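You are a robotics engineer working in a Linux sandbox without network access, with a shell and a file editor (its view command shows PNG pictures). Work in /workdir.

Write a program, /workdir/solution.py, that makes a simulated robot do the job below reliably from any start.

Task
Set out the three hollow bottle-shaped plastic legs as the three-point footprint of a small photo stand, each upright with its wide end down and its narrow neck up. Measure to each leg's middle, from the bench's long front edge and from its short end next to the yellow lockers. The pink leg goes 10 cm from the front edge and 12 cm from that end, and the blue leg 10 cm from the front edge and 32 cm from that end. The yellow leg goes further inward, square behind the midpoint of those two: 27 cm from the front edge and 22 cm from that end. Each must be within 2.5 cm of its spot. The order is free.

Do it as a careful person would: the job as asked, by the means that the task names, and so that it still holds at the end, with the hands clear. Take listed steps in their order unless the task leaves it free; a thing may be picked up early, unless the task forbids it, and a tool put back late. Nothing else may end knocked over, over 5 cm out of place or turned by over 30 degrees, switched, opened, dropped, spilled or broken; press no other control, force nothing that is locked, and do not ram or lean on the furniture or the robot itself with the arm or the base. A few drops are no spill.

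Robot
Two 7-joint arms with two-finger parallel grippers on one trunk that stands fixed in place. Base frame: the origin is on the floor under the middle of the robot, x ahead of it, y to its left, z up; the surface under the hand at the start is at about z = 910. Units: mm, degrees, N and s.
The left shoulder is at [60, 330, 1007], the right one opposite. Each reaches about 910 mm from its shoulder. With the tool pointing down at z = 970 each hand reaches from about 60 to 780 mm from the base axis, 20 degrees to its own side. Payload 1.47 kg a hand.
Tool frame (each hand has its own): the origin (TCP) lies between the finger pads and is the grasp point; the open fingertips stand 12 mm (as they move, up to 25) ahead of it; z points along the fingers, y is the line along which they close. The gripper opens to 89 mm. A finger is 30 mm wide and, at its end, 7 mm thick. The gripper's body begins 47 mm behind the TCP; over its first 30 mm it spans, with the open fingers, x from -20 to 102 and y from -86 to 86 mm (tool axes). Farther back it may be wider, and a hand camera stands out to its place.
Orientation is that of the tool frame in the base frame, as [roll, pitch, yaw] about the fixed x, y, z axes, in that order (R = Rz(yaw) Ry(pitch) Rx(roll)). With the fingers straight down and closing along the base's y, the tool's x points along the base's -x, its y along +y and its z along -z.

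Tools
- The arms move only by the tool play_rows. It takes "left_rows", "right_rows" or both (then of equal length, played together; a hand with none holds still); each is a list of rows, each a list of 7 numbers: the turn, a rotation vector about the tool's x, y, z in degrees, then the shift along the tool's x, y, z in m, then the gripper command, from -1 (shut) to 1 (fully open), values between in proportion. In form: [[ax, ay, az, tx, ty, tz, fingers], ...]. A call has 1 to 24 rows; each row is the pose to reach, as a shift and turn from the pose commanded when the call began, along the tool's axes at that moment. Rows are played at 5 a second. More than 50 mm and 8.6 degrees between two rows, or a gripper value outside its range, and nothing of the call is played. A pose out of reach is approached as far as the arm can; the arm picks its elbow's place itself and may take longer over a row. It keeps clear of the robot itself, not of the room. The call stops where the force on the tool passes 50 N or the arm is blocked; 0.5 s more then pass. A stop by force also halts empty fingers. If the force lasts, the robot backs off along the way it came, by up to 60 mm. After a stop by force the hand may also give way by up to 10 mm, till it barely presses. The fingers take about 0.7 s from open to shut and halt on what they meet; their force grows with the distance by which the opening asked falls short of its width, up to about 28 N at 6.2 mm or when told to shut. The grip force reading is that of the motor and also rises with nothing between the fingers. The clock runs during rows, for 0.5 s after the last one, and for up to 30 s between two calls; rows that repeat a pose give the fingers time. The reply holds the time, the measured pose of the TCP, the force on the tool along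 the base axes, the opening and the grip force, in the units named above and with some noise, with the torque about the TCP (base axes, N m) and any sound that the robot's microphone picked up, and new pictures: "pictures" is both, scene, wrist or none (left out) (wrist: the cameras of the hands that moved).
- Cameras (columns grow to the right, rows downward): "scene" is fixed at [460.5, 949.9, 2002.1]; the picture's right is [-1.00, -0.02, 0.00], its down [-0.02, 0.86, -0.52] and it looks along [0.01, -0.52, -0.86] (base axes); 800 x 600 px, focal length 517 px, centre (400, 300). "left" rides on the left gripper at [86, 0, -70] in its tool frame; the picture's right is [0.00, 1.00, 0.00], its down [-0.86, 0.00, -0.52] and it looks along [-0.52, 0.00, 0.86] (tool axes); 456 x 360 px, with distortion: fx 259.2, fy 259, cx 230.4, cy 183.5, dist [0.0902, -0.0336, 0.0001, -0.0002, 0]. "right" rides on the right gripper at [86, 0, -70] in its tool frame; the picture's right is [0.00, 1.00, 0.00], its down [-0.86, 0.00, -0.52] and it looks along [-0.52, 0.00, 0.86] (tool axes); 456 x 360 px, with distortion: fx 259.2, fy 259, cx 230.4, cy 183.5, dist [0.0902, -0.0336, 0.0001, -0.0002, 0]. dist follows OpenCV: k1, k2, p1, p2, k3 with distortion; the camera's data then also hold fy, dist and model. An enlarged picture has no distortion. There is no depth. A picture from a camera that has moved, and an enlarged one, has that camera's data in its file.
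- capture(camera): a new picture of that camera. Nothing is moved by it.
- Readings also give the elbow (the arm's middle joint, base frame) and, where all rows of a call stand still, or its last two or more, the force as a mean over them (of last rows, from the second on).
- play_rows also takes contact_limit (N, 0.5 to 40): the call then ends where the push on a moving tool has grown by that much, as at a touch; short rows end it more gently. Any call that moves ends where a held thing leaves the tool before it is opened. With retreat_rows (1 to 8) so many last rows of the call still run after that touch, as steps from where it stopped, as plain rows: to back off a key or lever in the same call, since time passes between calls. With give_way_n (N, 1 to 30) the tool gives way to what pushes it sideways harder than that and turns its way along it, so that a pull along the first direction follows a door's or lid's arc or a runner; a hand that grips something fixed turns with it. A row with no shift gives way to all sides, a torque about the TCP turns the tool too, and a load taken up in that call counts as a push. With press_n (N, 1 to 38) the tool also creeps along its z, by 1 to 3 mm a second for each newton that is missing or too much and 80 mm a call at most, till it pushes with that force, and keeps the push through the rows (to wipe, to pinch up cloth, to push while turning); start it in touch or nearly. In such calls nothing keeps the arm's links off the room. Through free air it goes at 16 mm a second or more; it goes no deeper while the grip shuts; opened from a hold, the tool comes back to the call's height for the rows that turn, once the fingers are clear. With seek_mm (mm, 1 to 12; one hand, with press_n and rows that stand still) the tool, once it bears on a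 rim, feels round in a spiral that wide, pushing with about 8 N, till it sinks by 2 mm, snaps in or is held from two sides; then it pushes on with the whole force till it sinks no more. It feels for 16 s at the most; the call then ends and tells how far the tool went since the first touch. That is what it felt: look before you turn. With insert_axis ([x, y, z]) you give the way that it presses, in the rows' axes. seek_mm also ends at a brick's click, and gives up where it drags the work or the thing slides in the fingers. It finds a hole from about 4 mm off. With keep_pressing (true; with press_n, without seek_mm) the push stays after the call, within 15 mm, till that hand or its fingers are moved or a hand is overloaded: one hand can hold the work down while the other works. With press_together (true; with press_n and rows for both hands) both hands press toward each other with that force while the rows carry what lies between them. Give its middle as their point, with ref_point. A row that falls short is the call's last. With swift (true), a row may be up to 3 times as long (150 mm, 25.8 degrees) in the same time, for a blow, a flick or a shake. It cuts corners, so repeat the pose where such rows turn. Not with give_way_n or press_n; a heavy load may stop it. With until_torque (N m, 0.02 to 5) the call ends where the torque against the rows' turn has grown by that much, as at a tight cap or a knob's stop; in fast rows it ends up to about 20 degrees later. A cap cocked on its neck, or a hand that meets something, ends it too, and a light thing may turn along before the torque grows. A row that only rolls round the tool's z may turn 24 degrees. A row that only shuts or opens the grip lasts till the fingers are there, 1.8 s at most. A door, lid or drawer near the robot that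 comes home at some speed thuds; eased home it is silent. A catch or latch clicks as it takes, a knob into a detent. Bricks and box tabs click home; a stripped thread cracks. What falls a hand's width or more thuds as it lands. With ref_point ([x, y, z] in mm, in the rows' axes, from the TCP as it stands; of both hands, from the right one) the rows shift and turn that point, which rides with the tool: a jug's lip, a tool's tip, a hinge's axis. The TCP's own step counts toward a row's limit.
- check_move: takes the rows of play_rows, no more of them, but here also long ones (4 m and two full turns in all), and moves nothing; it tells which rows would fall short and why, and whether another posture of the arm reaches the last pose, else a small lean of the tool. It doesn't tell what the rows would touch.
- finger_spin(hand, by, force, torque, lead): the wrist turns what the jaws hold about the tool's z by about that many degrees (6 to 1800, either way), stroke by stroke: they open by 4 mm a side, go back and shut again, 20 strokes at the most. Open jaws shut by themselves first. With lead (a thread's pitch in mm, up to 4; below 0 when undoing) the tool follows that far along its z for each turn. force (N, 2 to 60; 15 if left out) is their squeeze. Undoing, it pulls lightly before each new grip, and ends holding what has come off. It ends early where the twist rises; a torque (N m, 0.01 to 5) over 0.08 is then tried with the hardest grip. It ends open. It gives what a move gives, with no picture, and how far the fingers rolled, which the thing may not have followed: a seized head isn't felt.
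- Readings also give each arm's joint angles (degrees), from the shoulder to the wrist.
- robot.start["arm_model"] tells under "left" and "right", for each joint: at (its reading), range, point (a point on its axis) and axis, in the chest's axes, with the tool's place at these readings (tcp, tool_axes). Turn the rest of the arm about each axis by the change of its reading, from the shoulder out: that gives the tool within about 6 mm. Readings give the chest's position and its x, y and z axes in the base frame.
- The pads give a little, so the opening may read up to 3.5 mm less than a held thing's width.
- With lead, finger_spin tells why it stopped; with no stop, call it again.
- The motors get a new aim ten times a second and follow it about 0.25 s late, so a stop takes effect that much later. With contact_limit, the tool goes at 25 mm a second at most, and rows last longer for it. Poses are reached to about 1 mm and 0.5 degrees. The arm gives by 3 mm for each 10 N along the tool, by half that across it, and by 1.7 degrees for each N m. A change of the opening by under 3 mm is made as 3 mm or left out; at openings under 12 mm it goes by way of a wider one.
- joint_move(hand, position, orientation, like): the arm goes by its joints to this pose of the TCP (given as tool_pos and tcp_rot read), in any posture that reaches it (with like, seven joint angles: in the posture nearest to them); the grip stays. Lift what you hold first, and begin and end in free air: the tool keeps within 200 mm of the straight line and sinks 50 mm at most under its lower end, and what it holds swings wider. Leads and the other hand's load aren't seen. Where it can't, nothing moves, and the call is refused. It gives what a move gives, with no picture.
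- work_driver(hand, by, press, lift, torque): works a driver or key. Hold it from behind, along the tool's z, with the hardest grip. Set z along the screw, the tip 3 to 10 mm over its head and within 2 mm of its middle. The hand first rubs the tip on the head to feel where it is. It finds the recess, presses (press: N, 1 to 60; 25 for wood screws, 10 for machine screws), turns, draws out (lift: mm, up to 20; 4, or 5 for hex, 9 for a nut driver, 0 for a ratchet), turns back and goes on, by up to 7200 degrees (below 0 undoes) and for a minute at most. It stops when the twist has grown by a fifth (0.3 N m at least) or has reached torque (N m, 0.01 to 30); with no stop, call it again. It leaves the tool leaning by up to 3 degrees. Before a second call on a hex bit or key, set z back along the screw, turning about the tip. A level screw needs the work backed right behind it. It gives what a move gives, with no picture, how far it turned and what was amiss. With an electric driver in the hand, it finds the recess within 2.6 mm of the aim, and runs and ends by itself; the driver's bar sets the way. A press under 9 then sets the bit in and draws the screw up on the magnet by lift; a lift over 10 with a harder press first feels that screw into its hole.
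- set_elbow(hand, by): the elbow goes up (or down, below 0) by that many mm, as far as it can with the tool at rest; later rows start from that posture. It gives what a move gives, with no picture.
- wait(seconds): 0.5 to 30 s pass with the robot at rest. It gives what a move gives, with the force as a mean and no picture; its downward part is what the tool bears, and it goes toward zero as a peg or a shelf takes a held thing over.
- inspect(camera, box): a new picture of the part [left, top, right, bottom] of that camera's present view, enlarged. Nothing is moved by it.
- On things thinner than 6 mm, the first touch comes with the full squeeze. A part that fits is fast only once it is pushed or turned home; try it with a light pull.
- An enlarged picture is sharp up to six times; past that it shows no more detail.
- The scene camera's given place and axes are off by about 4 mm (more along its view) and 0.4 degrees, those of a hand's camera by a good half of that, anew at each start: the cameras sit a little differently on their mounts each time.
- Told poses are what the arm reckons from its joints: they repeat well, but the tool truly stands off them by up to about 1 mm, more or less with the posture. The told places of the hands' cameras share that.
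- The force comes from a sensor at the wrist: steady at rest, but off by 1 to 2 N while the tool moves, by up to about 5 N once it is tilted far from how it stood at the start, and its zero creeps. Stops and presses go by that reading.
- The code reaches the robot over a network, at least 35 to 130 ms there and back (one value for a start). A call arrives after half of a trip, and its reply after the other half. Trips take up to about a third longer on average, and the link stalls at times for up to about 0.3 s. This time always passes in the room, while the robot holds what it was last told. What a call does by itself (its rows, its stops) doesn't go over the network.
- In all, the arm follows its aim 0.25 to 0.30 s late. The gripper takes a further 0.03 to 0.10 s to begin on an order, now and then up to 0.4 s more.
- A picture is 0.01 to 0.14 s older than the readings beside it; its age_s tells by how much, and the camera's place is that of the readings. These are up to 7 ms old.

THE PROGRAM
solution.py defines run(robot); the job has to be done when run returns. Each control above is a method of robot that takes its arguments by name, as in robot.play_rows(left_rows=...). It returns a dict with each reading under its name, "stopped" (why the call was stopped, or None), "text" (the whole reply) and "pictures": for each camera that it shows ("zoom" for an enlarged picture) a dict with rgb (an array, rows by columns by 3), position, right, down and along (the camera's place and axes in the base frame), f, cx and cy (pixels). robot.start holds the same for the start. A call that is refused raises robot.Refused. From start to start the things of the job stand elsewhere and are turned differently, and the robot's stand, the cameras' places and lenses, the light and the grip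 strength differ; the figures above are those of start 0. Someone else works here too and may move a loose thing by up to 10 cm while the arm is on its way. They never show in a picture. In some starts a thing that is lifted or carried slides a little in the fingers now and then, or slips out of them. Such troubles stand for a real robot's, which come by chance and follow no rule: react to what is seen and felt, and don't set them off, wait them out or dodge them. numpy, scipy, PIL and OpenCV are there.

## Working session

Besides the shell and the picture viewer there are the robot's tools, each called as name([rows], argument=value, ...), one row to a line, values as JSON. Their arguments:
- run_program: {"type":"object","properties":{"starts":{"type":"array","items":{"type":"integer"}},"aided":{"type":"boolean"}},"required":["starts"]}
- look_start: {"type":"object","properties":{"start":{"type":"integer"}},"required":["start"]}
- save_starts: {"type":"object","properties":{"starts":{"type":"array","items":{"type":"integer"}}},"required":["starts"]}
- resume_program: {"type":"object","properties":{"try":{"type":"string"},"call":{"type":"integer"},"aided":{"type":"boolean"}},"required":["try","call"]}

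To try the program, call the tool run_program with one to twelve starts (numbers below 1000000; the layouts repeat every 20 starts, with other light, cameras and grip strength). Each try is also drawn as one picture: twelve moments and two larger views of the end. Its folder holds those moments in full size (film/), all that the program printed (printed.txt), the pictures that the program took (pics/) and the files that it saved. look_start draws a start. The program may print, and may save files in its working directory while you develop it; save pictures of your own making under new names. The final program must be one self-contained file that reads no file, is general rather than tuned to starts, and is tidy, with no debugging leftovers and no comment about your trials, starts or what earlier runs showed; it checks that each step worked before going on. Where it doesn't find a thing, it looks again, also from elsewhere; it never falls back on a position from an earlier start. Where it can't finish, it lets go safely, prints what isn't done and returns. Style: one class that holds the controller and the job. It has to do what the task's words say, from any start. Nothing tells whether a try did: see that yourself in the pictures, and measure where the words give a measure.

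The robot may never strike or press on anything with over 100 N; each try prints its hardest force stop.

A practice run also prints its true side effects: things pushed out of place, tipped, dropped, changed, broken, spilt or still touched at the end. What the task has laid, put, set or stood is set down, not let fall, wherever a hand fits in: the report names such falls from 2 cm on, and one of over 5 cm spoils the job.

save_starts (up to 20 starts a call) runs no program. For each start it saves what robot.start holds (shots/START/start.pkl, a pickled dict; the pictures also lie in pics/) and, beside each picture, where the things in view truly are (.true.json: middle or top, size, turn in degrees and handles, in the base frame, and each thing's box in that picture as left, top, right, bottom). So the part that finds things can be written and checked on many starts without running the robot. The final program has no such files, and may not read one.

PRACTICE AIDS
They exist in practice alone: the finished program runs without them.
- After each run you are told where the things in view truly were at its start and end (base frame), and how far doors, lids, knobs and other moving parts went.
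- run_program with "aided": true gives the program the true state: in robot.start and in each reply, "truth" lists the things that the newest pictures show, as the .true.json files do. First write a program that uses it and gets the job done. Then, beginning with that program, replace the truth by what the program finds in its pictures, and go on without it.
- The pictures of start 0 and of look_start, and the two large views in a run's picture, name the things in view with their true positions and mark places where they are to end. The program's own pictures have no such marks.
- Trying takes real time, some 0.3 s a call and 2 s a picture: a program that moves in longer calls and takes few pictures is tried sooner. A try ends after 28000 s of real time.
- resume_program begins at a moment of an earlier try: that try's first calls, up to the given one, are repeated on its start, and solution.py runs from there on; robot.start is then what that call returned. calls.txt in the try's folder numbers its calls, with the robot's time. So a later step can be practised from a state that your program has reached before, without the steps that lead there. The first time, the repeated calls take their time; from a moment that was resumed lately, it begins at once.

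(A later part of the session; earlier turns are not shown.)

run_program(starts=[0,4,6,9,10,12,16,17,19], aided=true)

```text
start 0: the program ran to its end; ended at 17 s after 14 calls; force stops 0; side effects: none; picture: runs/004_start0/film.png
truly, at the start (base frame, mm): pink pipe reducer middle [721.0, -63.0, 935.0], turned -49.0 degrees; packing bench top top [630.0, 250.0, 910.0], turned 90.0 degrees; blue pipe reducer middle [385.0, 358.0, 935.0], turned -23.0 degrees; yellow pipe reducer middle [515.0, -104.0, 935.0], turned 153.0 degrees; marker pen middle [450.0, 500.0, 919.0], turned 90.0 degrees
truly, at the end (base frame, mm): pink pipe reducer middle [721.0, -63.0, 935.0], turned -49.0 degrees; packing bench top top [630.0, 250.0, 910.0], turned 90.0 degrees; blue pipe reducer middle [385.0, 358.0, 935.0], turned -23.0 degrees; yellow pipe reducer middle [515.0, -104.0, 935.0], turned 153.0 degrees; marker pen middle [450.0, 500.0, 919.0], turned 90.0 degrees; kit cabinet rook drawer middle [787.0, 414.0, 1171.0], slid to 0.0 (shut 0.0, open 156.0); kit cabinet reducer drawer middle [787.0, 414.0, 1093.0], slid to 0.0 (shut 0.0, open 156.0); dispatch box middle [760.0, 550.0, 1276.0], turned 90.0 degrees; kit cabinet axle bearing drawer middle [787.0, 414.0, 1015.0], slid to 0.0 (shut 0.0, open 156.0); kit cabinet pawn drawer middle [787.0, 550.0, 1171.0], slid to 0.0 (shut 0.0, open 156.0); kit cabinet box drawer middle [787.0, 550.0, 1093.0], slid to 0.0 (shut 0.0, open 156.0); tape dispenser middle [750.0, 180.0, 946.0], turned -110.0 degrees; kit cabinet cap drawer middle [787.0, 414.0, 937.0], slid to 0.0 (shut 0.0, open 156.0)
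truly, parts that move: kit cabinet rook drawer slides from 0 (shut) to 156 (open) mm: 0 at the start, 0 to 0 on the way, 0 at the end; kit cabinet reducer drawer slides from 0 (shut) to 156 (open) mm: 0 at the start, 0 to 0 on the way, 0 at the end; kit cabinet axle bearing drawer slides from 0 (shut) to 156 (open) mm: 0 at the start, 0 to 0 on the way, 0 at the end; kit cabinet pawn drawer slides from 0 (shut) to 156 (open) mm: 0 at the start, 0 to 0 on the way, 0 at the end; kit cabinet box drawer slides from 0 (shut) to 156 (open) mm: 0 at the start, 0 to 0 on the way, 0 at the end; kit cabinet cap drawer slides from 0 (shut) to 156 (open) mm: 0 at the start, 0 to 0 on the way, 0 at the end
JM right [ 330. -400. 1200.  -15.   15.] -> [330.5, -400.5, 1200.1] [-179.8, -14.9, -15.1] [-42.0, -46.4, 12.5, 118.4, 13.5, 92.7, -14.8] [-63.9, -202.9, 1246.0] None 3.3
JM left [ 330.  400. 1200.   15.   15.] -> [329.6, 399.9, 1199.5] [-180.0, -15.1, 15.0] [-42.1, -46.8, 12.6, 118.7, 13.6, 92.6, -14.9] [-64.9, 201.9, 1245.0] None 6.5
right [ 450. -200. 1200.   18.   25.] -> [449.8, -201.2, 1200.2] [179.8, -25.1, 18.1] [-30.3, -36.9, 30.2, 113.8, 26.5, 75.2, -21.0] [-46.9, -236.9, 1268.0] 88.8 None 9.3
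right [ 450. -100. 1200.   30.   50.] -> [450.6, -100.0, 1199.7] [-179.9, -49.9, 30.1] [-16.6, -46.3, 32.6, 131.8, 48.1, 45.0, -33.7] [-106.0, -251.1, 1241.0] 88.8 None 11.6
right [ 330. -400. 1200.  -15.   15.] -> [329.1, -400.5, 1199.7] [179.9, -15.2, -14.8] [-40.8, -46.7, 12.0, 118.9, 12.9, 92.3, -14.4] [-67.9, -205.2, 1245.0] 88.8 None 14.0
left [ 440.  200. 1200.  -19.   45.] -> [439.6, 199.7, 1200.1] [179.8, -44.9, -19.0] [-22.5, -51.8, 24.6, 133.9, 40.0, 54.5, -29.9] [-117.0, 233.0, 1225.8] 88.8 None 15.8
left [ 440.  330. 1200.    0.   45.] -> [439.9, 329.9, 1200.1] [180.0, -45.1, 0.0] [-33.3, -54.0, 19.3, 136.9, 33.3, 53.3, -25.4] [-103.9, 201.0, 1218.9] 88.8 None 17.1

start 4: the program ran to its end; ended at 16 s after 14 calls; force stops 0; side effects: none; picture: runs/004_start4/film.png
truly, at the start (base frame, mm): pink pipe reducer middle [653.0, -176.0, 935.0], turned -14.0 degrees; packing bench top top [630.0, 250.0, 910.0], turned 90.0 degrees; blue pipe reducer middle [578.0, 329.0, 935.0], turned -68.0 degrees; yellow pipe reducer middle [627.0, -272.0, 935.0], turned 137.0 degrees
truly, at the end (base frame, mm): pink pipe reducer middle [653.0, -176.0, 935.0], turned -14.0 degrees; packing bench top top [630.0, 250.0, 910.0], turned 90.0 degrees; blue pipe reducer middle [578.0, 329.0, 935.0], turned -68.0 degrees; yellow pipe reducer middle [627.0, -272.0, 935.0], turned 137.0 degrees; marker pen middle [450.0, 500.0, 919.0], turned 90.0 degrees; kit cabinet rook drawer middle [787.0, 414.0, 1171.0], slid to 0.0 (shut 0.0, open 156.0); kit cabinet reducer drawer middle [787.0, 414.0, 1093.0], slid to 0.0 (shut 0.0, open 156.0); dispatch box middle [760.0, 550.0, 1276.0], turned 90.0 degrees; kit cabinet axle bearing drawer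 middle [787.0, 414.0, 1015.0], slid to 0.0 (shut 0.0, open 156.0); kit cabinet pawn drawer middle [787.0, 550.0, 1171.0], slid to 0.0 (shut 0.0, open 156.0); kit cabinet box drawer middle [787.0, 550.0, 1093.0], slid to 0.0 (shut 0.0, open 156.0); tape dispenser middle [750.0, 180.0, 946.0], turned -110.0 degrees; kit cabinet cap drawer middle [787.0, 414.0, 937.0], slid to 0.0 (shut 0.0, open 156.0)
truly, parts that move: kit cabinet rook drawer slides from 0 (shut) to 156 (open) mm: 0 at the start, 0 to 0 on the way, 0 at the end; kit cabinet reducer drawer slides from 0 (shut) to 156 (open) mm: 0 at the start, 0 to 0 on the way, 0 at the end; kit cabinet axle bearing drawer slides from 0 (shut) to 156 (open) mm: 0 at the start, 0 to 0 on the way, 0 at the end; kit cabinet pawn drawer slides from 0 (shut) to 156 (open) mm: 0 at the start, 0 to 0 on the way, 0 at the end; kit cabinet box drawer slides from 0 (shut) to 156 (open) mm: 0 at the start, 0 to 0 on the way, 0 at the end; kit cabinet cap drawer slides from 0 (shut) to 156 (open) mm: 0 at the start, 0 to 0 on the way, 0 at the end
JM right [ 330. -400. 1200.  -15.   15.] -> [329.7, -400.5, 1200.1] [-179.9, -15.0, -15.2] [-42.3, -46.7, 12.6, 118.6, 13.6, 92.7, -14.9] [-64.0, -202.1, 1245.0] None 3.2
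JM left [ 330.  400. 1200.   15.   15.] -> [329.7, 400.4, 1200.0] [179.8, -14.8, 15.3] [-42.2, -46.5, 12.6, 118.4, 13.5, 92.8, -14.6] [-64.0, 203.0, 1245.9] None 6.5
right [ 450. -200. 1200.   18.   25.] -> [450.1, -200.0, 1200.0] [179.9, -25.0, 18.2] [-30.5, -36.9, 30.5, 113.7, 26.7, 75.3, -21.1] [-47.1, -235.9, 1269.1] 88.8 None 8.4
right [ 450. -100. 1200.   30.   50.] -> [449.8, -100.0, 1200.3] [179.9, -50.0, 29.9] [-17.0, -46.7, 32.9, 131.9, 48.2, 45.0, -33.5] [-106.9, -249.1, 1240.0] 88.8 None 9.8
right [ 330. -400. 1200.  -15.   15.] -> [330.0, -400.1, 1199.4] [-179.9, -14.9, -14.9] [-40.8, -46.4, 12.0, 118.6, 12.9, 92.5, -14.2] [-66.1, -205.9, 1246.0] 88.8 None 12.2
left [ 440.  200. 1200.  -19.   45.] -> [440.2, 200.1, 1199.6] [179.8, -44.8, -18.8] [-23.1, -51.9, 24.9, 133.8, 40.4, 54.8, -30.1] [-116.0, 230.9, 1225.0] 88.8 None 14.1
left [ 440.  330. 1200.    0.   45.] -> [439.7, 330.3, 1200.2] [-180.0, -45.2, 0.0] [-33.9, -54.2, 19.5, 136.9, 34.0, 53.5, -25.9] [-102.9, 198.9, 1219.0] 88.8 None 15.4

start 6: the program ran to its end; ended at 16 s after 14 calls; force stops 0; side effects: none; picture: runs/004_start6/film.png
truly, at the start (base frame, mm): pink pipe reducer middle [578.0, -216.0, 935.0], turned 17.0 degrees; packing bench top top [580.0, 250.0, 910.0], turned 90.0 degrees; blue pipe reducer middle [401.0, 238.0, 935.0], turned -147.0 degrees; yellow pipe reducer middle [456.0, -181.0, 935.0], turned -165.0 degrees; tape dispenser middle [700.0, 180.0, 946.0], turned -110.0 degrees
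truly, at the end (base frame, mm): pink pipe reducer middle [578.0, -216.0, 935.0], turned 17.0 degrees; packing bench top top [580.0, 250.0, 910.0], turned 90.0 degrees; blue pipe reducer middle [401.0, 238.0, 935.0], turned -147.0 degrees; yellow pipe reducer middle [456.0, -181.0, 935.0], turned -165.0 degrees; kit cabinet rook drawer middle [737.0, 414.0, 1171.0], slid to 0.0 (shut 0.0, open 156.0); kit cabinet reducer drawer middle [737.0, 414.0, 1093.0], slid to 0.0 (shut 0.0, open 156.0); marker pen middle [400.0, 500.0, 919.0], turned 90.0 degrees; dispatch box middle [710.0, 550.0, 1276.0], turned 90.0 degrees; kit cabinet axle bearing drawer middle [737.0, 414.0, 1015.0], slid to 0.0 (shut 0.0, open 156.0); kit cabinet box drawer middle [737.0, 550.0, 1093.0], slid to 0.0 (shut 0.0, open 156.0); tape dispenser middle [700.0, 180.0, 946.0], turned -110.0 degrees; kit cabinet cap drawer middle [737.0, 414.0, 937.0], slid to 0.0 (shut 0.0, open 156.0); kit cabinet house drawer middle [737.0, 550.0, 1015.0], slid to 0.0 (shut 0.0, open 156.0)
truly, parts that move: kit cabinet rook drawer slides from 0 (shut) to 156 (open) mm: 0 at the start, 0 to 0 on the way, 0 at the end; kit cabinet reducer drawer slides from 0 (shut) to 156 (open) mm: 0 at the start, 0 to 0 on the way, 0 at the end; kit cabinet axle bearing drawer slides from 0 (shut) to 156 (open) mm: 0 at the start, 0 to 0 on the way, 0 at the end; kit cabinet cap drawer slides from 0 (shut) to 156 (open) mm: 0 at the start, 0 to 0 on the way, 0 at the end; kit cabinet box drawer slides from 0 (shut) to 156 (open) mm: 0 at the start, 0 to 0 on the way, 0 at the end; kit cabinet house drawer slides from 0 (shut) to 156 (open) mm: 0 at the start, 0 to 0 on the way, 0 at the end
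JM right [ 330. -400. 1200.  -15.   15.] -> [329.9, -400.2, 1199.9] [179.9, -14.9, -15.0] [-42.4, -46.7, 12.8, 118.5, 13.5, 92.7, -14.9] [-63.9, -200.9, 1244.9] None 3.2
JM left [ 330.  400. 1200.   15.   15.] -> [329.4, 400.3, 1199.9] [179.8, -15.1, 15.2] [-42.2, -46.7, 12.4, 118.7, 13.7, 92.6, -14.8] [-63.9, 202.1, 1244.9] None 6.5
right [ 450. -200. 1200.   18.   25.] -> [450.0, -199.4, 1200.5] [179.9, -25.1, 18.2] [-30.7, -37.0, 30.6, 113.6, 26.9, 75.4, -21.1] [-46.9, -234.9, 1267.8] 88.8 None 8.6
right [ 450. -100. 1200.   30.   50.] -> [449.7, -100.2, 1199.6] [-180.0, -49.9, 29.8] [-17.1, -46.8, 32.9, 131.9, 48.3, 45.1, -33.6] [-107.0, -249.0, 1240.1] 88.8 None 10.1
right [ 330. -400. 1200.  -15.   15.] -> [330.6, -399.0, 1200.3] [-179.9, -14.9, -15.0] [-40.7, -46.3, 12.1, 118.5, 12.9, 92.5, -14.0] [-65.8, -206.9, 1246.8] 88.8 None 13.2
left [ 440.  200. 1200.  -19.   45.] -> [440.0, 200.1, 1200.1] [-180.0, -45.1, -18.9] [-23.1, -52.1, 25.0, 133.9, 40.3, 54.5, -30.0] [-117.0, 230.0, 1225.1] 88.8 None 15.0
left [ 440.  330. 1200.    0.   45.] -> [440.2, 330.5, 1200.3] [-180.0, -45.0, 0.0] [-34.2, -54.0, 19.6, 136.6, 34.0, 53.9, -25.9] [-102.0, 198.0, 1218.8] 88.8 None 16.2

start 9: the program ran to its end; ended at 18 s after 14 calls; force stops 0; side effects: none; picture: runs/004_start9/film.png
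truly, at the start (base frame, mm): pink pipe reducer middle [628.0, 148.0, 935.0], turned -107.0 degrees; packing bench top top [630.0, 300.0, 910.0], turned 90.0 degrees; blue pipe reducer middle [420.0, 222.0, 935.0], turned 83.0 degrees; yellow pipe reducer middle [536.0, -183.0, 935.0], turned -132.0 degrees; marker pen middle [450.0, 550.0, 919.0], turned 90.0 degrees; packing list middle [500.0, 750.0, 910.0], its own corners [[611.0, 686.0, 910.0], [598.0, 833.0, 910.0], [389.0, 815.0, 911.0], [402.0, 667.0, 911.0]], 100% lying open; dispatch box middle [760.0, 600.0, 1276.0], turned 90.0 degrees; kit cabinet box drawer middle [787.0, 600.0, 1093.0], slid to 0.0 (shut 0.0, open 156.0); kit cabinet rook drawer middle [787.0, 464.0, 1171.0], slid to 0.0 (shut 0.0, open 156.0)
truly, at the end (base frame, mm): pink pipe reducer middle [628.0, 148.0, 935.0], turned -107.0 degrees; packing bench top top [630.0, 300.0, 910.0], turned 90.0 degrees; blue pipe reducer middle [420.0, 222.0, 935.0], turned 83.0 degrees; yellow pipe reducer middle [536.0, -183.0, 935.0], turned -132.0 degrees; marker pen middle [450.0, 550.0, 919.0], turned 90.0 degrees; kit cabinet rook drawer middle [787.0, 464.0, 1171.0], slid to 0.0 (shut 0.0, open 156.0); kit cabinet reducer drawer middle [787.0, 464.0, 1093.0], slid to 0.0 (shut 0.0, open 156.0); kit cabinet axle bearing drawer middle [787.0, 464.0, 1015.0], slid to 0.0 (shut 0.0, open 156.0); green model house middle [725.0, 576.0, 1022.0], turned 97.0 degrees; dispatch box middle [760.0, 600.0, 1276.0], turned 90.0 degrees; tape dispenser middle [750.0, 230.0, 946.0], turned -110.0 degrees
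truly, parts that move: kit cabinet box drawer slides from 0 (shut) to 156 (open) mm: 0 at the start, 0 to 0 on the way, 0 at the end; kit cabinet rook drawer slides from 0 (shut) to 156 (open) mm: 0 at the start, 0 to 0 on the way, 0 at the end; kit cabinet reducer drawer slides from 0 (shut) to 156 (open) mm: 0 at the start, 0 to 0 on the way, 0 at the end; kit cabinet axle bearing drawer slides from 0 (shut) to 156 (open) mm: 0 at the start, 0 to 0 on the way, 0 at the end
JM right [ 330. -400. 1200.  -15.   15.] -> [330.1, -400.3, 1199.8] [179.8, -14.9, -15.1] [-42.3, -46.6, 12.8, 118.5, 13.5, 92.7, -14.8] [-64.2, -202.1, 1246.0] None 3.2
JM left [ 330.  400. 1200.   15.   15.] -> [330.4, 399.9, 1200.1] [-179.8, -14.9, 15.1] [-42.3, -46.5, 12.8, 118.4, 13.5, 92.7, -14.8] [-63.0, 202.1, 1246.0] None 7.1
right [ 450. -200. 1200.   18.   25.] -> [449.6, -200.7, 1199.8] [180.0, -25.0, 17.7] [-30.8, -37.1, 30.6, 113.7, 26.9, 75.4, -20.9] [-47.1, -234.9, 1268.0] 88.9 None 9.9
right [ 450. -100. 1200.   30.   50.] -> [449.6, -100.3, 1200.1] [-179.9, -49.8, 29.8] [-17.1, -46.7, 32.8, 131.8, 48.2, 45.3, -33.5] [-107.0, -249.1, 1239.9] 88.9 None 11.8
right [ 330. -400. 1200.  -15.   15.] -> [331.0, -399.7, 1199.7] [179.8, -15.1, -14.9] [-40.4, -46.4, 12.0, 118.7, 12.7, 92.1, -13.9] [-68.1, -206.9, 1246.1] 88.9 None 14.9
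left [ 440.  200. 1200.  -19.   45.] -> [440.0, 199.8, 1199.9] [-179.7, -44.8, -19.0] [-22.6, -51.8, 24.8, 133.8, 39.5, 54.4, -29.4] [-117.0, 232.8, 1226.2] 88.9 None 16.7
left [ 440.  330. 1200.    0.   45.] -> [440.1, 330.2, 1199.9] [-179.9, -44.9, 0.0] [-33.5, -53.8, 19.3, 136.7, 33.2, 53.6, -25.4] [-103.2, 201.1, 1220.1] 88.9 None 18.1

start 10: the program ran to its end; ended at 16 s after 14 calls; force stops 0; side effects: none; picture: runs/004_start10/film.png
truly, at the start (base frame, mm): pink pipe reducer middle [618.0, 38.0, 935.0], turned -67.0 degrees; packing bench top top [580.0, 300.0, 910.0], turned 90.0 degrees; blue pipe reducer middle [576.0, 324.0, 935.0], turned 34.0 degrees; yellow pipe reducer middle [517.0, 22.0, 935.0], turned -81.0 degrees; tape dispenser middle [700.0, 230.0, 946.0], turned -110.0 degrees
truly, at the end (base frame, mm): pink pipe reducer middle [618.0, 38.0, 935.0], turned -67.0 degrees; packing bench top top [580.0, 300.0, 910.0], turned 90.0 degrees; blue pipe reducer middle [576.0, 324.0, 935.0], turned 34.0 degrees; yellow pipe reducer middle [517.0, 22.0, 935.0], turned -81.0 degrees; kit cabinet rook drawer middle [737.0, 464.0, 1171.0], slid to 0.0 (shut 0.0, open 156.0); kit cabinet reducer drawer middle [737.0, 464.0, 1093.0], slid to 0.0 (shut 0.0, open 156.0); marker pen middle [400.0, 550.0, 919.0], turned 90.0 degrees; kit cabinet axle bearing drawer middle [737.0, 464.0, 1015.0], slid to 0.0 (shut 0.0, open 156.0); dispatch box middle [710.0, 600.0, 1276.0], turned 90.0 degrees; tape dispenser middle [700.0, 230.0, 946.0], turned -110.0 degrees; kit cabinet box drawer middle [737.0, 600.0, 1093.0], slid to 0.0 (shut 0.0, open 156.0); kit cabinet cap drawer middle [737.0, 464.0, 937.0], slid to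 0.0 (shut 0.0, open 156.0); kit cabinet house drawer middle [737.0, 600.0, 1015.0], slid to 0.0 (shut 0.0, open 156.0)
truly, parts that move: kit cabinet rook drawer slides from 0 (shut) to 156 (open) mm: 0 at the start, 0 to 0 on the way, 0 at the end; kit cabinet reducer drawer slides from 0 (shut) to 156 (open) mm: 0 at the start, 0 to 0 on the way, 0 at the end; kit cabinet axle bearing drawer slides from 0 (shut) to 156 (open) mm: 0 at the start, 0 to 0 on the way, 0 at the end; kit cabinet cap drawer slides from 0 (shut) to 156 (open) mm: 0 at the start, 0 to 0 on the way, 0 at the end; kit cabinet box drawer slides from 0 (shut) to 156 (open) mm: 0 at the start, 0 to 0 on the way, 0 at the end; kit cabinet house drawer slides from 0 (shut) to 156 (open) mm: 0 at the start, 0 to 0 on the way, 0 at the end
JM right [ 330. -400. 1200.  -15.   15.] -> [329.5, -399.8, 1199.4] [-180.0, -15.0, -15.2] [-42.5, -46.8, 12.7, 118.7, 13.7, 92.7, -14.9] [-64.0, -201.1, 1244.9] None 3.2
JM left [ 330.  400. 1200.   15.   15.] -> [329.7, 400.0, 1199.7] [179.8, -15.0, 15.2] [-42.4, -46.7, 12.6, 118.6, 13.8, 92.8, -14.9] [-64.0, 201.0, 1245.1] None 6.4
right [ 450. -200. 1200.   18.   25.] -> [450.5, -200.5, 1200.4] [-179.9, -24.8, 17.8] [-31.1, -36.7, 30.8, 113.3, 26.8, 75.7, -20.9] [-44.9, -235.0, 1268.9] 88.7 None 8.3
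right [ 450. -100. 1200.   30.   50.] -> [450.2, -99.3, 1200.4] [179.7, -49.9, 30.2] [-17.1, -46.7, 33.0, 131.7, 48.3, 45.1, -33.6] [-105.8, -249.1, 1239.9] 88.7 None 9.7
right [ 330. -400. 1200.  -15.   15.] -> [330.3, -399.5, 1200.0] [179.9, -15.1, -14.9] [-40.1, -46.4, 11.8, 118.8, 12.6, 92.1, -13.8] [-68.1, -208.0, 1245.8] 88.7 None 12.8
left [ 440.  200. 1200.  -19.   45.] -> [439.8, 199.5, 1199.9] [179.7, -44.8, -18.8] [-23.2, -52.0, 25.0, 133.7, 40.5, 55.0, -30.1] [-116.0, 230.1, 1225.1] 88.7 None 14.5
left [ 440.  330. 1200.    0.   45.] -> [439.6, 330.2, 1200.4] [-180.0, -44.9, -0.2] [-34.3, -54.0, 19.5, 136.5, 34.1, 54.2, -26.2] [-101.9, 197.9, 1219.0] 88.7 None 15.8

start 12: the program ran to its end; ended at 16 s after 14 calls; force stops 0; side effects: none; picture: runs/004_start12/film.png
truly, at the start (base frame, mm): pink pipe reducer middle [795.0, 30.0, 935.0], turned -146.0 degrees; packing bench top top [680.0, 300.0, 910.0], turned 90.0 degrees; blue pipe reducer middle [690.0, 288.0, 935.0], turned -122.0 degrees; yellow pipe reducer middle [640.0, -15.0, 935.0], turned 143.0 degrees
truly, at the end (base frame, mm): pink pipe reducer middle [795.0, 30.0, 935.0], turned -146.0 degrees; packing bench top top [680.0, 300.0, 910.0], turned 90.0 degrees; blue pipe reducer middle [690.0, 288.0, 935.0], turned -122.0 degrees; yellow pipe reducer middle [640.0, -15.0, 935.0], turned 143.0 degrees; marker pen middle [500.0, 550.0, 919.0], turned 90.0 degrees
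JM right [ 330. -400. 1200.  -15.   15.] -> [329.6, -400.0, 1199.5] [-180.0, -14.9, -15.0] [-42.1, -46.7, 12.6, 118.7, 13.5, 92.6, -14.9] [-64.1, -201.9, 1245.0] None 3.3
JM left [ 330.  400. 1200.   15.   15.] -> [330.1, 399.9, 1200.0] [-180.0, -14.9, 15.2] [-42.3, -46.5, 12.7, 118.4, 13.5, 92.8, -14.7] [-63.1, 201.9, 1246.0] None 6.7
right [ 450. -200. 1200.   18.   25.] -> [449.9, -199.0, 1201.0] [179.8, -25.0, 18.0] [-30.7, -36.9, 30.8, 113.4, 26.6, 75.4, -20.7] [-46.9, -235.8, 1268.0] 88.8 None 8.7
right [ 450. -100. 1200.   30.   50.] -> [449.6, -99.7, 1200.1] [-179.9, -49.8, 29.8] [-17.2, -46.8, 33.0, 131.7, 48.3, 45.4, -33.4] [-107.0, -248.9, 1239.9] 88.8 None 10.2
right [ 330. -400. 1200.  -15.   15.] -> [329.7, -400.8, 1200.3] [-179.9, -14.9, -15.0] [-40.7, -46.2, 11.9, 118.4, 12.8, 92.6, -14.1] [-66.2, -206.9, 1247.0] 88.8 None 12.7
left [ 440.  200. 1200.  -19.   45.] -> [439.4, 199.8, 1200.3] [-179.8, -44.9, -19.2] [-23.2, -52.1, 25.0, 133.7, 40.3, 54.9, -30.3] [-117.0, 230.1, 1224.9] 88.8 None 14.5
left [ 440.  330. 1200.    0.   45.] -> [440.1, 330.5, 1200.4] [179.7, -45.1, 0.0] [-34.3, -54.0, 19.5, 136.7, 34.3, 53.9, -26.3] [-101.9, 198.1, 1219.2] 88.8 None 15.8

start 16: the program ran to its end; ended at 16 s after 14 calls; force stops 0; side effects: none; picture: runs/004_start16/film.png
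truly, at the start (base frame, mm): pink pipe reducer middle [792.0, -115.0, 935.0], turned -63.0 degrees; packing bench top top [630.0, 250.0, 910.0], turned 90.0 degrees; blue pipe reducer middle [619.0, 275.0, 935.0], turned -25.0 degrees; yellow pipe reducer middle [505.0, 57.0, 935.0], turned -33.0 degrees
truly, at the end (base frame, mm): pink pipe reducer middle [792.0, -115.0, 935.0], turned -63.0 degrees; packing bench top top [630.0, 250.0, 910.0], turned 90.0 degrees; blue pipe reducer middle [619.0, 275.0, 935.0], turned -25.0 degrees; yellow pipe reducer middle [505.0, 57.0, 935.0], turned -33.0 degrees; marker pen middle [450.0, 500.0, 919.0], turned 90.0 degrees; kit cabinet rook drawer middle [787.0, 414.0, 1171.0], slid to 0.0 (shut 0.0, open 156.0); kit cabinet reducer drawer middle [787.0, 414.0, 1093.0], slid to 0.0 (shut 0.0, open 156.0); dispatch box middle [760.0, 550.0, 1276.0], turned 90.0 degrees; kit cabinet axle bearing drawer middle [787.0, 414.0, 1015.0], slid to 0.0 (shut 0.0, open 156.0); kit cabinet pawn drawer middle [787.0, 550.0, 1171.0], slid to 0.0 (shut 0.0, open 156.0); kit cabinet box drawer middle [787.0, 550.0, 1093.0], slid to 0.0 (shut 0.0, open 156.0); tape dispenser middle [750.0, 180.0, 946.0], turned -110.0 degrees; kit cabinet cap drawer middle [787.0, 414.0, 937.0], slid to 0.0 (shut 0.0, open 156.0)
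truly, parts that move: kit cabinet rook drawer slides from 0 (shut) to 156 (open) mm: 0 at the start, 0 to 0 on the way, 0 at the end; kit cabinet reducer drawer slides from 0 (shut) to 156 (open) mm: 0 at the start, 0 to 0 on the way, 0 at the end; kit cabinet axle bearing drawer slides from 0 (shut) to 156 (open) mm: 0 at the start, 0 to 0 on the way, 0 at the end; kit cabinet pawn drawer slides from 0 (shut) to 156 (open) mm: 0 at the start, 0 to 0 on the way, 0 at the end; kit cabinet box drawer slides from 0 (shut) to 156 (open) mm: 0 at the start, 0 to 0 on the way, 0 at the end; kit cabinet cap drawer slides from 0 (shut) to 156 (open) mm: 0 at the start, 0 to 0 on the way, 0 at the end
JM right [ 330. -400. 1200.  -15.   15.] -> [329.9, -399.8, 1199.8] [-179.9, -14.9, -15.3] [-42.3, -46.6, 12.7, 118.5, 13.6, 92.7, -14.6] [-64.0, -202.0, 1245.0] None 3.2
JM left [ 330.  400. 1200.   15.   15.] -> [330.2, 400.2, 1199.4] [179.8, -14.9, 15.3] [-42.3, -46.6, 12.6, 118.6, 13.7, 92.7, -14.8] [-62.9, 202.1, 1246.0] None 6.5
right [ 450. -200. 1200.   18.   25.] -> [450.0, -199.6, 1200.1] [179.9, -25.1, 18.1] [-29.6, -36.7, 30.1, 113.8, 26.2, 74.9, -20.6] [-47.0, -239.1, 1268.9] 88.8 None 8.6
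right [ 450. -100. 1200.   30.   50.] -> [450.1, -100.2, 1199.5] [179.9, -50.0, 30.0] [-17.0, -46.7, 32.9, 132.0, 48.4, 45.0, -33.7] [-107.1, -249.0, 1240.1] 88.8 None 10.0
right [ 330. -400. 1200.  -15.   15.] -> [329.0, -400.8, 1200.2] [-179.9, -15.1, -14.9] [-40.4, -46.5, 11.6, 118.7, 12.7, 92.4, -14.2] [-68.0, -207.0, 1246.0] 88.8 None 12.3
left [ 440.  200. 1200.  -19.   45.] -> [440.1, 199.3, 1200.4] [179.9, -44.8, -18.9] [-23.3, -51.9, 25.1, 133.6, 40.3, 55.0, -30.0] [-116.0, 230.1, 1224.9] 88.8 None 14.1
left [ 440.  330. 1200.    0.   45.] -> [439.5, 329.5, 1200.3] [179.8, -44.9, 0.0] [-33.7, -54.0, 19.4, 136.6, 33.6, 53.9, -25.6] [-103.0, 200.1, 1219.0] 88.8 None 16.1

start 17: the program ran to its end; ended at 17 s after 14 calls; force stops 0; side effects: none; picture: runs/004_start17/film.png
truly, at the start (base frame, mm): pink pipe reducer middle [721.0, 83.0, 935.0], turned 149.0 degrees; packing bench top top [630.0, 300.0, 910.0], turned 90.0 degrees; blue pipe reducer middle [472.0, 423.0, 935.0], turned -36.0 degrees; yellow pipe reducer middle [624.0, -204.0, 935.0], turned 150.0 degrees
truly, at the end (base frame, mm): pink pipe reducer middle [721.0, 83.0, 935.0], turned 149.0 degrees; packing bench top top [630.0, 300.0, 910.0], turned 90.0 degrees; blue pipe reducer middle [472.0, 423.0, 935.0], turned -36.0 degrees; yellow pipe reducer middle [624.0, -204.0, 935.0], turned 150.0 degrees; marker pen middle [450.0, 550.0, 919.0], turned 90.0 degrees; kit cabinet rook drawer middle [787.0, 464.0, 1171.0], slid to 0.0 (shut 0.0, open 156.0); kit cabinet reducer drawer middle [787.0, 464.0, 1093.0], slid to 0.0 (shut 0.0, open 156.0); kit cabinet axle bearing drawer middle [787.0, 464.0, 1015.0], slid to 0.0 (shut 0.0, open 156.0);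 green model house middle [725.0, 576.0, 1022.0], turned 97.0 degrees; dispatch box middle [760.0, 600.0, 1276.0], turned 90.0 degrees; tape dispenser middle [750.0, 230.0, 946.0], turned -110.0 degrees; kit cabinet pawn drawer middle [787.0, 600.0, 1171.0], slid to 0.0 (shut 0.0, open 156.0)
truly, parts that move: kit cabinet rook drawer slides from 0 (shut) to 156 (open) mm: 0 at the start, 0 to 0 on the way, 0 at the end; kit cabinet reducer drawer slides from 0 (shut) to 156 (open) mm: 0 at the start, 0 to 0 on the way, 0 at the end; kit cabinet axle bearing drawer slides from 0 (shut) to 156 (open) mm: 0 at the start, 0 to 0 on the way, 0 at the end; kit cabinet pawn drawer slides from 0 (shut) to 156 (open) mm: 0 at the start, 0 to 0 on the way, 0 at the end
JM right [ 330. -400. 1200.  -15.   15.] -> [330.2, -400.3, 1199.7] [-179.9, -15.2, -15.0] [-42.1, -46.7, 12.4, 118.7, 13.6, 92.5, -15.0] [-65.0, -202.1, 1245.0] None 3.1
JM left [ 330.  400. 1200.   15.   15.] -> [329.8, 399.9, 1199.2] [179.8, -14.8, 15.1] [-42.3, -46.6, 12.6, 118.6, 13.6, 92.8, -14.9] [-64.1, 202.1, 1246.0] None 6.5
right [ 450. -200. 1200.   18.   25.] -> [449.4, -200.9, 1199.9] [-179.9, -25.0, 17.9] [-30.7, -37.0, 30.5, 113.7, 27.0, 75.5, -21.1] [-46.9, -235.0, 1268.0] 88.8 None 9.2
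right [ 450. -100. 1200.   30.   50.] -> [450.1, -100.2, 1199.7] [-179.9, -50.2, 30.1] [-16.8, -46.7, 32.7, 132.1, 48.8, 44.8, -34.2] [-106.9, -250.0, 1239.9] 88.8 None 11.3
right [ 330. -400. 1200.  -15.   15.] -> [329.2, -400.7, 1200.8] [179.9, -15.0, -15.2] [-40.3, -46.4, 11.7, 118.5, 12.5, 92.5, -13.7] [-68.0, -208.1, 1246.0] 88.8 None 13.7
left [ 440.  200. 1200.  -19.   45.] -> [439.6, 199.7, 1199.8] [179.9, -44.8, -19.0] [-23.1, -52.0, 24.9, 133.7, 40.3, 55.0, -30.2] [-117.0, 230.9, 1225.1] 88.8 None 15.6
left [ 440.  330. 1200.    0.   45.] -> [440.1, 330.6, 1199.8] [179.7, -44.9, 0.0] [-33.6, -53.7, 19.2, 136.6, 33.6, 53.8, -25.8] [-103.1, 201.0, 1220.0] 88.8 None 17.0

start 19: the program ran to its end; ended at 18 s after 14 calls; force stops 0; side effects: none; picture: runs/004_start19/film.png
truly, at the start (base frame, mm): pink pipe reducer middle [434.0, 275.0, 935.0], turned -73.0 degrees; packing bench top top [630.0, 350.0, 910.0], turned 90.0 degrees; blue pipe reducer middle [481.0, 455.0, 935.0], turned -104.0 degrees; yellow pipe reducer middle [420.0, -221.0, 935.0], turned -49.0 degrees; marker pen middle [450.0, 600.0, 919.0], turned 90.0 degrees; tape dispenser middle [750.0, 280.0, 946.0], turned -110.0 degrees
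truly, at the end (base frame, mm): pink pipe reducer middle [434.0, 275.0, 935.0], turned -73.0 degrees; packing bench top top [630.0, 350.0, 910.0], turned 90.0 degrees; blue pipe reducer middle [481.0, 455.0, 935.0], turned -104.0 degrees; yellow pipe reducer middle [420.0, -221.0, 935.0], turned -49.0 degrees; marker pen middle [450.0, 600.0, 919.0], turned 90.0 degrees; kit cabinet rook drawer middle [787.0, 514.0, 1171.0], slid to 0.0 (shut 0.0, open 156.0); kit cabinet reducer drawer middle [787.0, 514.0, 1093.0], slid to 0.0 (shut 0.0, open 156.0); tape dispenser middle [750.0, 280.0, 946.0], turned -110.0 degrees; kit cabinet axle bearing drawer middle [787.0, 514.0, 1015.0], slid to 0.0 (shut 0.0, open 156.0)
truly, parts that move: kit cabinet rook drawer slides from 0 (shut) to 156 (open) mm: 0 at the start, 0 to 0 on the way, 0 at the end; kit cabinet reducer drawer slides from 0 (shut) to 156 (open) mm: 0 at the start, 0 to 0 on the way, 0 at the end; kit cabinet axle bearing drawer slides from 0 (shut) to 156 (open) mm: 0 at the start, 0 to 0 on the way, 0 at the end
JM right [ 330. -400. 1200.  -15.   15.] -> [329.7, -400.2, 1200.4] [179.9, -15.1, -15.1] [-41.9, -46.7, 12.5, 118.7, 13.4, 92.5, -14.7] [-65.0, -202.2, 1244.9] None 3.1
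JM left [ 330.  400. 1200.   15.   15.] -> [330.2, 399.7, 1200.0] [179.8, -15.0, 15.3] [-42.3, -46.7, 12.7, 118.6, 13.7, 92.6, -14.8] [-64.0, 201.9, 1245.0] None 6.5
right [ 450. -200. 1200.   18.   25.] -> [449.4, -200.7, 1199.9] [-180.0, -25.1, 17.9] [-30.6, -37.1, 30.4, 113.8, 26.8, 75.3, -20.9] [-47.1, -236.1, 1267.9] 88.7 None 9.2
right [ 450. -100. 1200.   30.   50.] -> [450.0, -100.0, 1199.7] [179.9, -50.1, 30.0] [-17.0, -46.8, 32.9, 132.0, 48.6, 44.9, -33.8] [-107.0, -249.1, 1240.0] 88.7 None 11.5
right [ 330. -400. 1200.  -15.   15.] -> [330.9, -399.6, 1200.0] [-180.0, -15.0, -14.8] [-40.7, -46.3, 12.0, 118.6, 12.9, 92.4, -14.2] [-66.0, -207.1, 1247.0] 88.7 None 14.5
left [ 440.  200. 1200.  -19.   45.] -> [439.9, 199.9, 1199.5] [-179.6, -44.9, -19.2] [-22.9, -52.0, 25.0, 133.9, 40.0, 54.5, -29.9] [-116.9, 231.0, 1225.0] 88.7 None 16.3
left [ 440.  330. 1200.    0.   45.] -> [439.8, 330.2, 1199.7] [179.7, -45.1, 0.1] [-33.9, -54.0, 19.4, 136.8, 34.0, 53.8, -26.0] [-103.1, 198.9, 1219.0] 88.7 None 17.6
```

```bash
cd /workdir; python3 -c "
import pickle,cv2,numpy as np
rows=[]
for s in (4,10,12,17):
    st,log=pickle.load(open(f'runs/004_start{s}/log.pkl','rb'))
    ims=[st['pictures']['left']['rgb'],st['pictures']['right']['rgb']]+[r['pictures'][c]['rgb'] for c,_,r in log if c!='scene'][2:]
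    rows.append(np.hstack([cv2.resize(i,(304,240),interpolation=cv2.INTER_AREA) for i in ims]))
cv2.imwrite('dbg/z.png',np.vstack(rows)[...,::-1])
"
```

```text
(no output)
```

View /workdir/dbg/z.png

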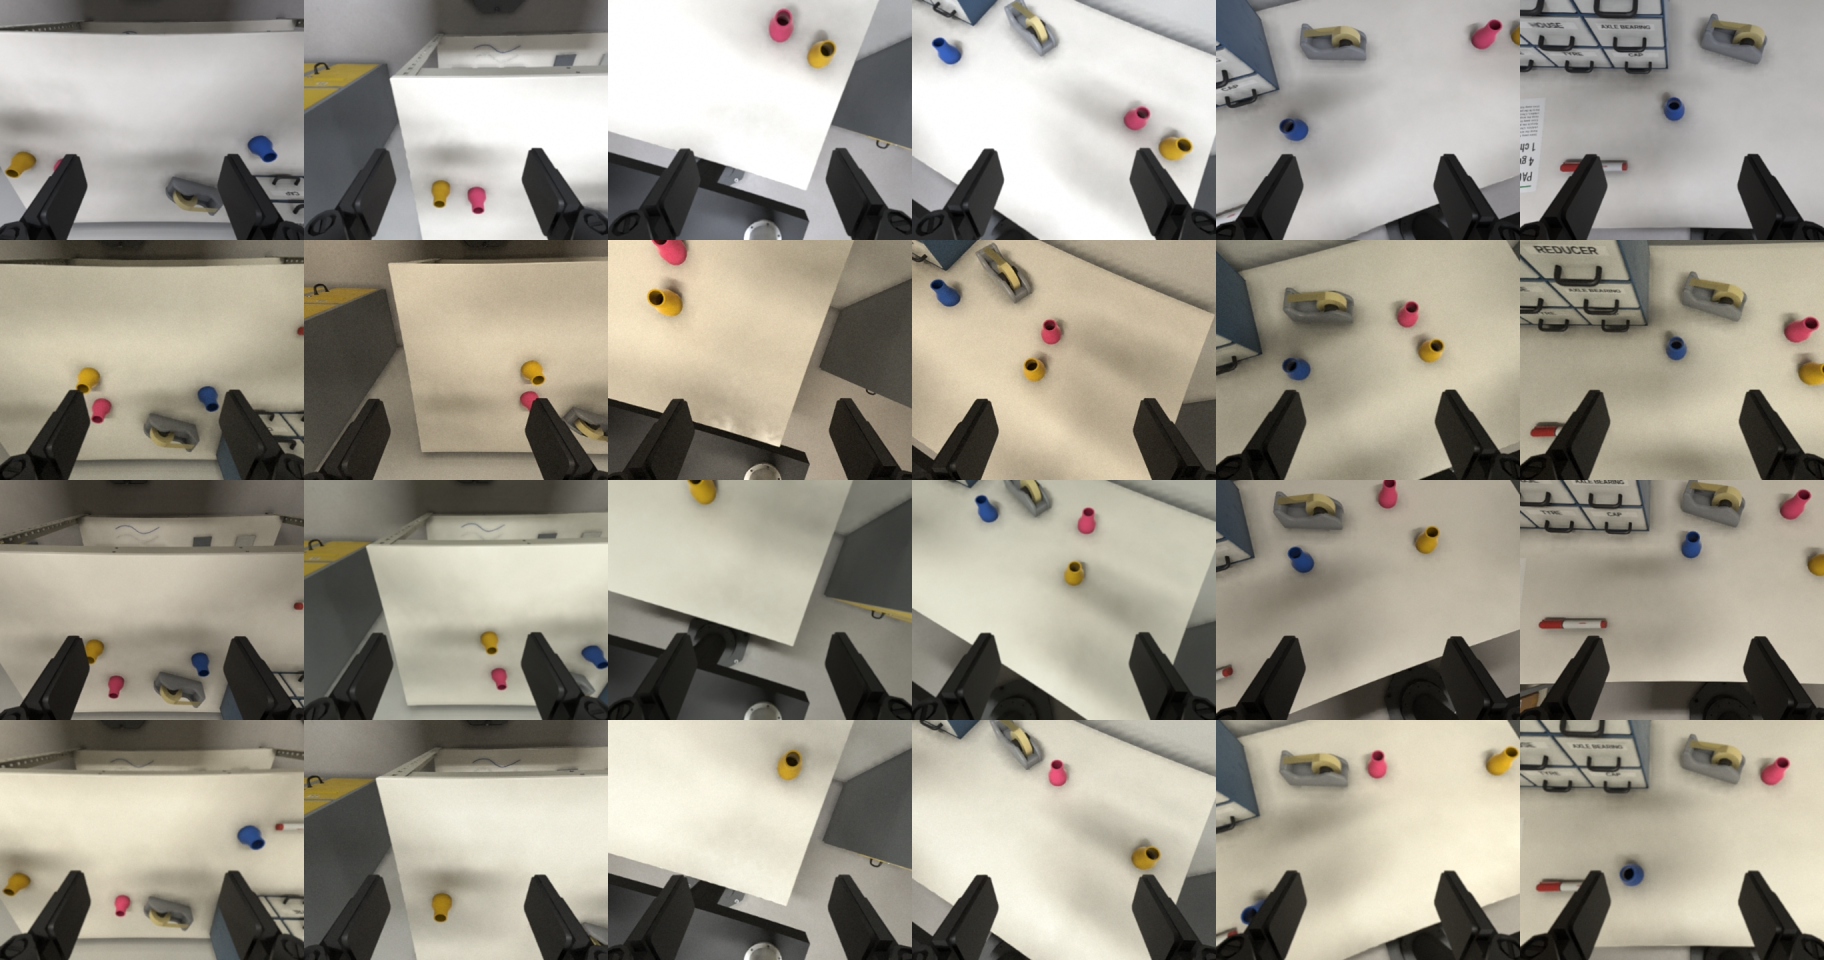

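```bash
cd /workdir; cat > dbg/data.py <<'EOF'
import pickle, glob, json, numpy as np
def survey(s):
    st,log=pickle.load(open(f'/workdir/runs/004_start{s}/log.pkl','rb'))
    pics=[(c,p) for c,p in st['pictures'].items()]+[(c,r['pictures'][c]) for c,_,r in log]
    T={t['name']:t for r in [st]+[r for _,_,r in log] for t in r['truth']}
    return pics,T
def shots(s):
    st=pickle.load(open(f'/workdir/shots/{s}/start.pkl','rb'))
    T={t['name']:t for c in ('scene','left','right') for t in json.load(open(f'/workdir/shots/{s}/pics/000_{c}.true.json'))['things']}
    return list(st['pictures'].items()),T
SURVEYS=[0,4,6,9,10,12,16,17,19]
def project(p,X):
    d=np.asarray(X,float)-p['position']; w=d@p['along']
    x=d@p['right']/w; y=d@p['down']/w; k=p.get('dist',np.zeros(5)); r2=x*x+y*y; g=1+k[0]*r2+k[1]*r2*r2
    return np.stack([p['cx']+p['f']*x*g,p['cy']+p.get('fy',p['f'])*y*g],-1)
EOF
cat > dbg/col.py <<'EOF'
import sys; sys.path.insert(0,'dbg')
from data import *
import cv2
S={k:[] for k in ('pink','yellow','blue')}
for pics,T in [shots(s) for s in range(20)]+[survey(s) for s in SURVEYS]:
    b=T['packing bench top']['top']
    for c,p in pics:
        im=p['rgb'].astype(np.float32); H,W=im.shape[:2]
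        g=np.array([[x,y,910] for x in range(400,750,20) for y in range(-200,350,20)],float)
        uv=project(p,g).astype(int); ok=(uv[:,0]>=0)&(uv[:,0]<W)&(uv[:,1]>=0)&(uv[:,1]<H)
        v=im[uv[ok,1],uv[ok,0]]; 
        if len(v)<30: continue
        v=v[v.sum(1)>=np.median(v.sum(1))]; white=np.median(v,0)
        hsv=cv2.cvtColor(im/white,cv2.COLOR_RGB2HSV)
        for k in S:
            X=np.array(T[k+' pipe reducer']['centre']); u=project(p,X)
            r=int(p['f']*22/np.linalg.norm(X-p['position'])); u=u.astype(int)
            if not(r<u[0]<W-r and r<u[1]<H-r): continue
            q=hsv[u[1]-r:u[1]+r,u[0]-r:u[0]+r].reshape(-1,3); q=q[(q[:,1]>.35)&(q[:,2]>.12)]
            if len(q)>r*r*2: S[k].append([*np.percentile((q[:,0]+(0 if k!='pink' else 180))%360-(0 if k!='pink' else -180),[5,50,95]),*np.percentile(q[:,1],[10,50]),np.median(q[:,2]),c=='scene',*white])
np.set_printoptions(suppress=True,precision=2,linewidth=150)
for k,v in S.items():
    v=np.array(v); print(k,len(v)); print(np.percentile(v,[0,5,50,95,100],axis=0))
# locker base corner
pics,T=survey(17); p=pics[6][1]
def floor(p,u,z=0):
    K=np.array([[p['f'],0,p['cx']],[0,p['fy'],p['cy']],[0,0,1]]); x,y=cv2.undistortPoints(np.array([[u]],float),K,p['dist'])[0,0]
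    d=p['right']*x+p['down']*y+p['along']; return p['position']+d*(z-p['position'][2])/d[2]
print([floor(p,((x-608)*1.5,(y-720)*1.5)) for x,y in ((823,843),(848,764))])
EOF
python3 dbg/col.py
```

```text
pink 105
[[338.2  341.16 343.37   0.42   0.53   0.57   0.   176.   165.   149.  ]
 [339.65 341.84 344.74   0.44   0.57   0.6    0.   190.5  178.2  153.  ]
 [341.18 343.39 349.01   0.54   0.62   0.77   0.   218.   209.5  186.  ]
 [342.65 346.6  360.     0.6    0.63   0.91   1.   253.6  242.9  236.6 ]
 [345.31 348.32 367.35   0.61   0.64   1.     1.   255.   255.   255.  ]]
yellow 108
[[ 27.79  39.42  41.34   0.42   0.62   0.52   0.   186.   174.   151.  ]
 [ 29.1   41.52  44.     0.47   0.68   0.56   0.   190.68 179.   155.  ]
 [ 38.05  43.66  45.51   0.62   0.78   0.72   0.   219.   211.5  192.  ]
 [ 41.87  45.57  47.14   0.75   0.83   0.93   1.   250.   243.   234.8 ]
 [ 42.71  46.52  47.48   0.81   0.84   0.97   1.   255.   255.   255.  ]]
blue 96
[[219.85 221.46 222.93   0.39   0.47   0.32   0.   176.   165.   146.  ]
 [220.07 221.88 223.48   0.42   0.52   0.39   0.   189.   177.   152.75]
 [221.25 222.58 226.38   0.55   0.65   0.55   0.   215.25 206.   185.  ]
 [222.87 224.56 236.13   0.64   0.7    0.72   1.   252.5  237.5  224.75]
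 [224.96 226.84 252.07   0.67   0.72   0.75   1.   254.   254.   254.  ]]
[array([ 499.22, -666.55,    0.  ]), array([1073.25, -632.14,    0.  ])]
```

```bash
cd /workdir; cat > dbg/seg.py <<'EOF'
import sys; sys.path.insert(0,'dbg')
from data import *
import cv2
from scipy import ndimage
def ground(p):
    H,W=p['rgb'].shape[:2]
    K=np.array([[p['f'],0,p['cx']],[0,p.get('fy',p['f']),p['cy']],[0,0,1]])
    uv=np.stack(np.meshgrid(np.arange(W),np.arange(H)),-1).reshape(-1,1,2)+.5
    xy=cv2.undistortPoints(uv,K,p.get('dist',np.zeros(5))).reshape(H,W,2)
    d=xy[...,:1]*p['right']+xy[...,1:]*p['down']+p['along']
    return p['position'][:2]+d[...,:2]*((910-p['position'][2])/np.minimum(d[...,2:],-1e-3))
def top(p):
    rgb=cv2.GaussianBlur(p['rgb'].astype(np.float32),(0,0),1.2)
    g=ground(p)
    lg=np.log(rgb+25)
    slope=np.hypot(cv2.Sobel(lg,-1,1,0),cv2.Sobel(lg,-1,0,1)).max(2)/8
    v=rgb.max(2); sat=1-rgb.min(2)/np.maximum(v,1)
    near=(g[...,0]>350)&(g[...,0]<850)&(np.abs(g[...,1]-100)<450)
    pale=(sat<.35)&(v>.45*np.percentile(v[near],90))
    smooth=ndimage.binary_opening(pale&(slope<float(sys.argv[1])),iterations=2)
    lab,n=ndimage.label(smooth)
    m=lab==1+np.bincount(lab[near],minlength=n+1)[1:].argmax()
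    return ndimage.binary_dilation(m,np.ones((3,3)),iterations=2),slope[m]
rows=[]
for s in eval(sys.argv[2]):
    pics,T=survey(s); ims=[]
    for c,p in [pics[i] for i in (2,1,6,7,8,9)]:
        m,sl=top(p); im=p['rgb'].copy(); im[m]=im[m]*np.array([.7,1,.7]); ims.append(cv2.resize(im,(304,240),interpolation=cv2.INTER_AREA))
    print(s,np.percentile(sl,[50,90,99]))
    rows.append(np.hstack(ims))
cv2.imwrite('dbg/z.png',np.vstack(rows)[...,::-1])
EOF
python3 dbg/seg.py 0.016 "(0,4,10,12,17)"
```

```text
0 [0.0025629  0.0072935  0.01415436]
4 [0.00220388 0.00732036 0.01392715]
10 [0.0041623  0.00917687 0.01455325]
12 [0.00272638 0.00747825 0.01416113]
17 [0.00289434 0.00782225 0.01386513]
```

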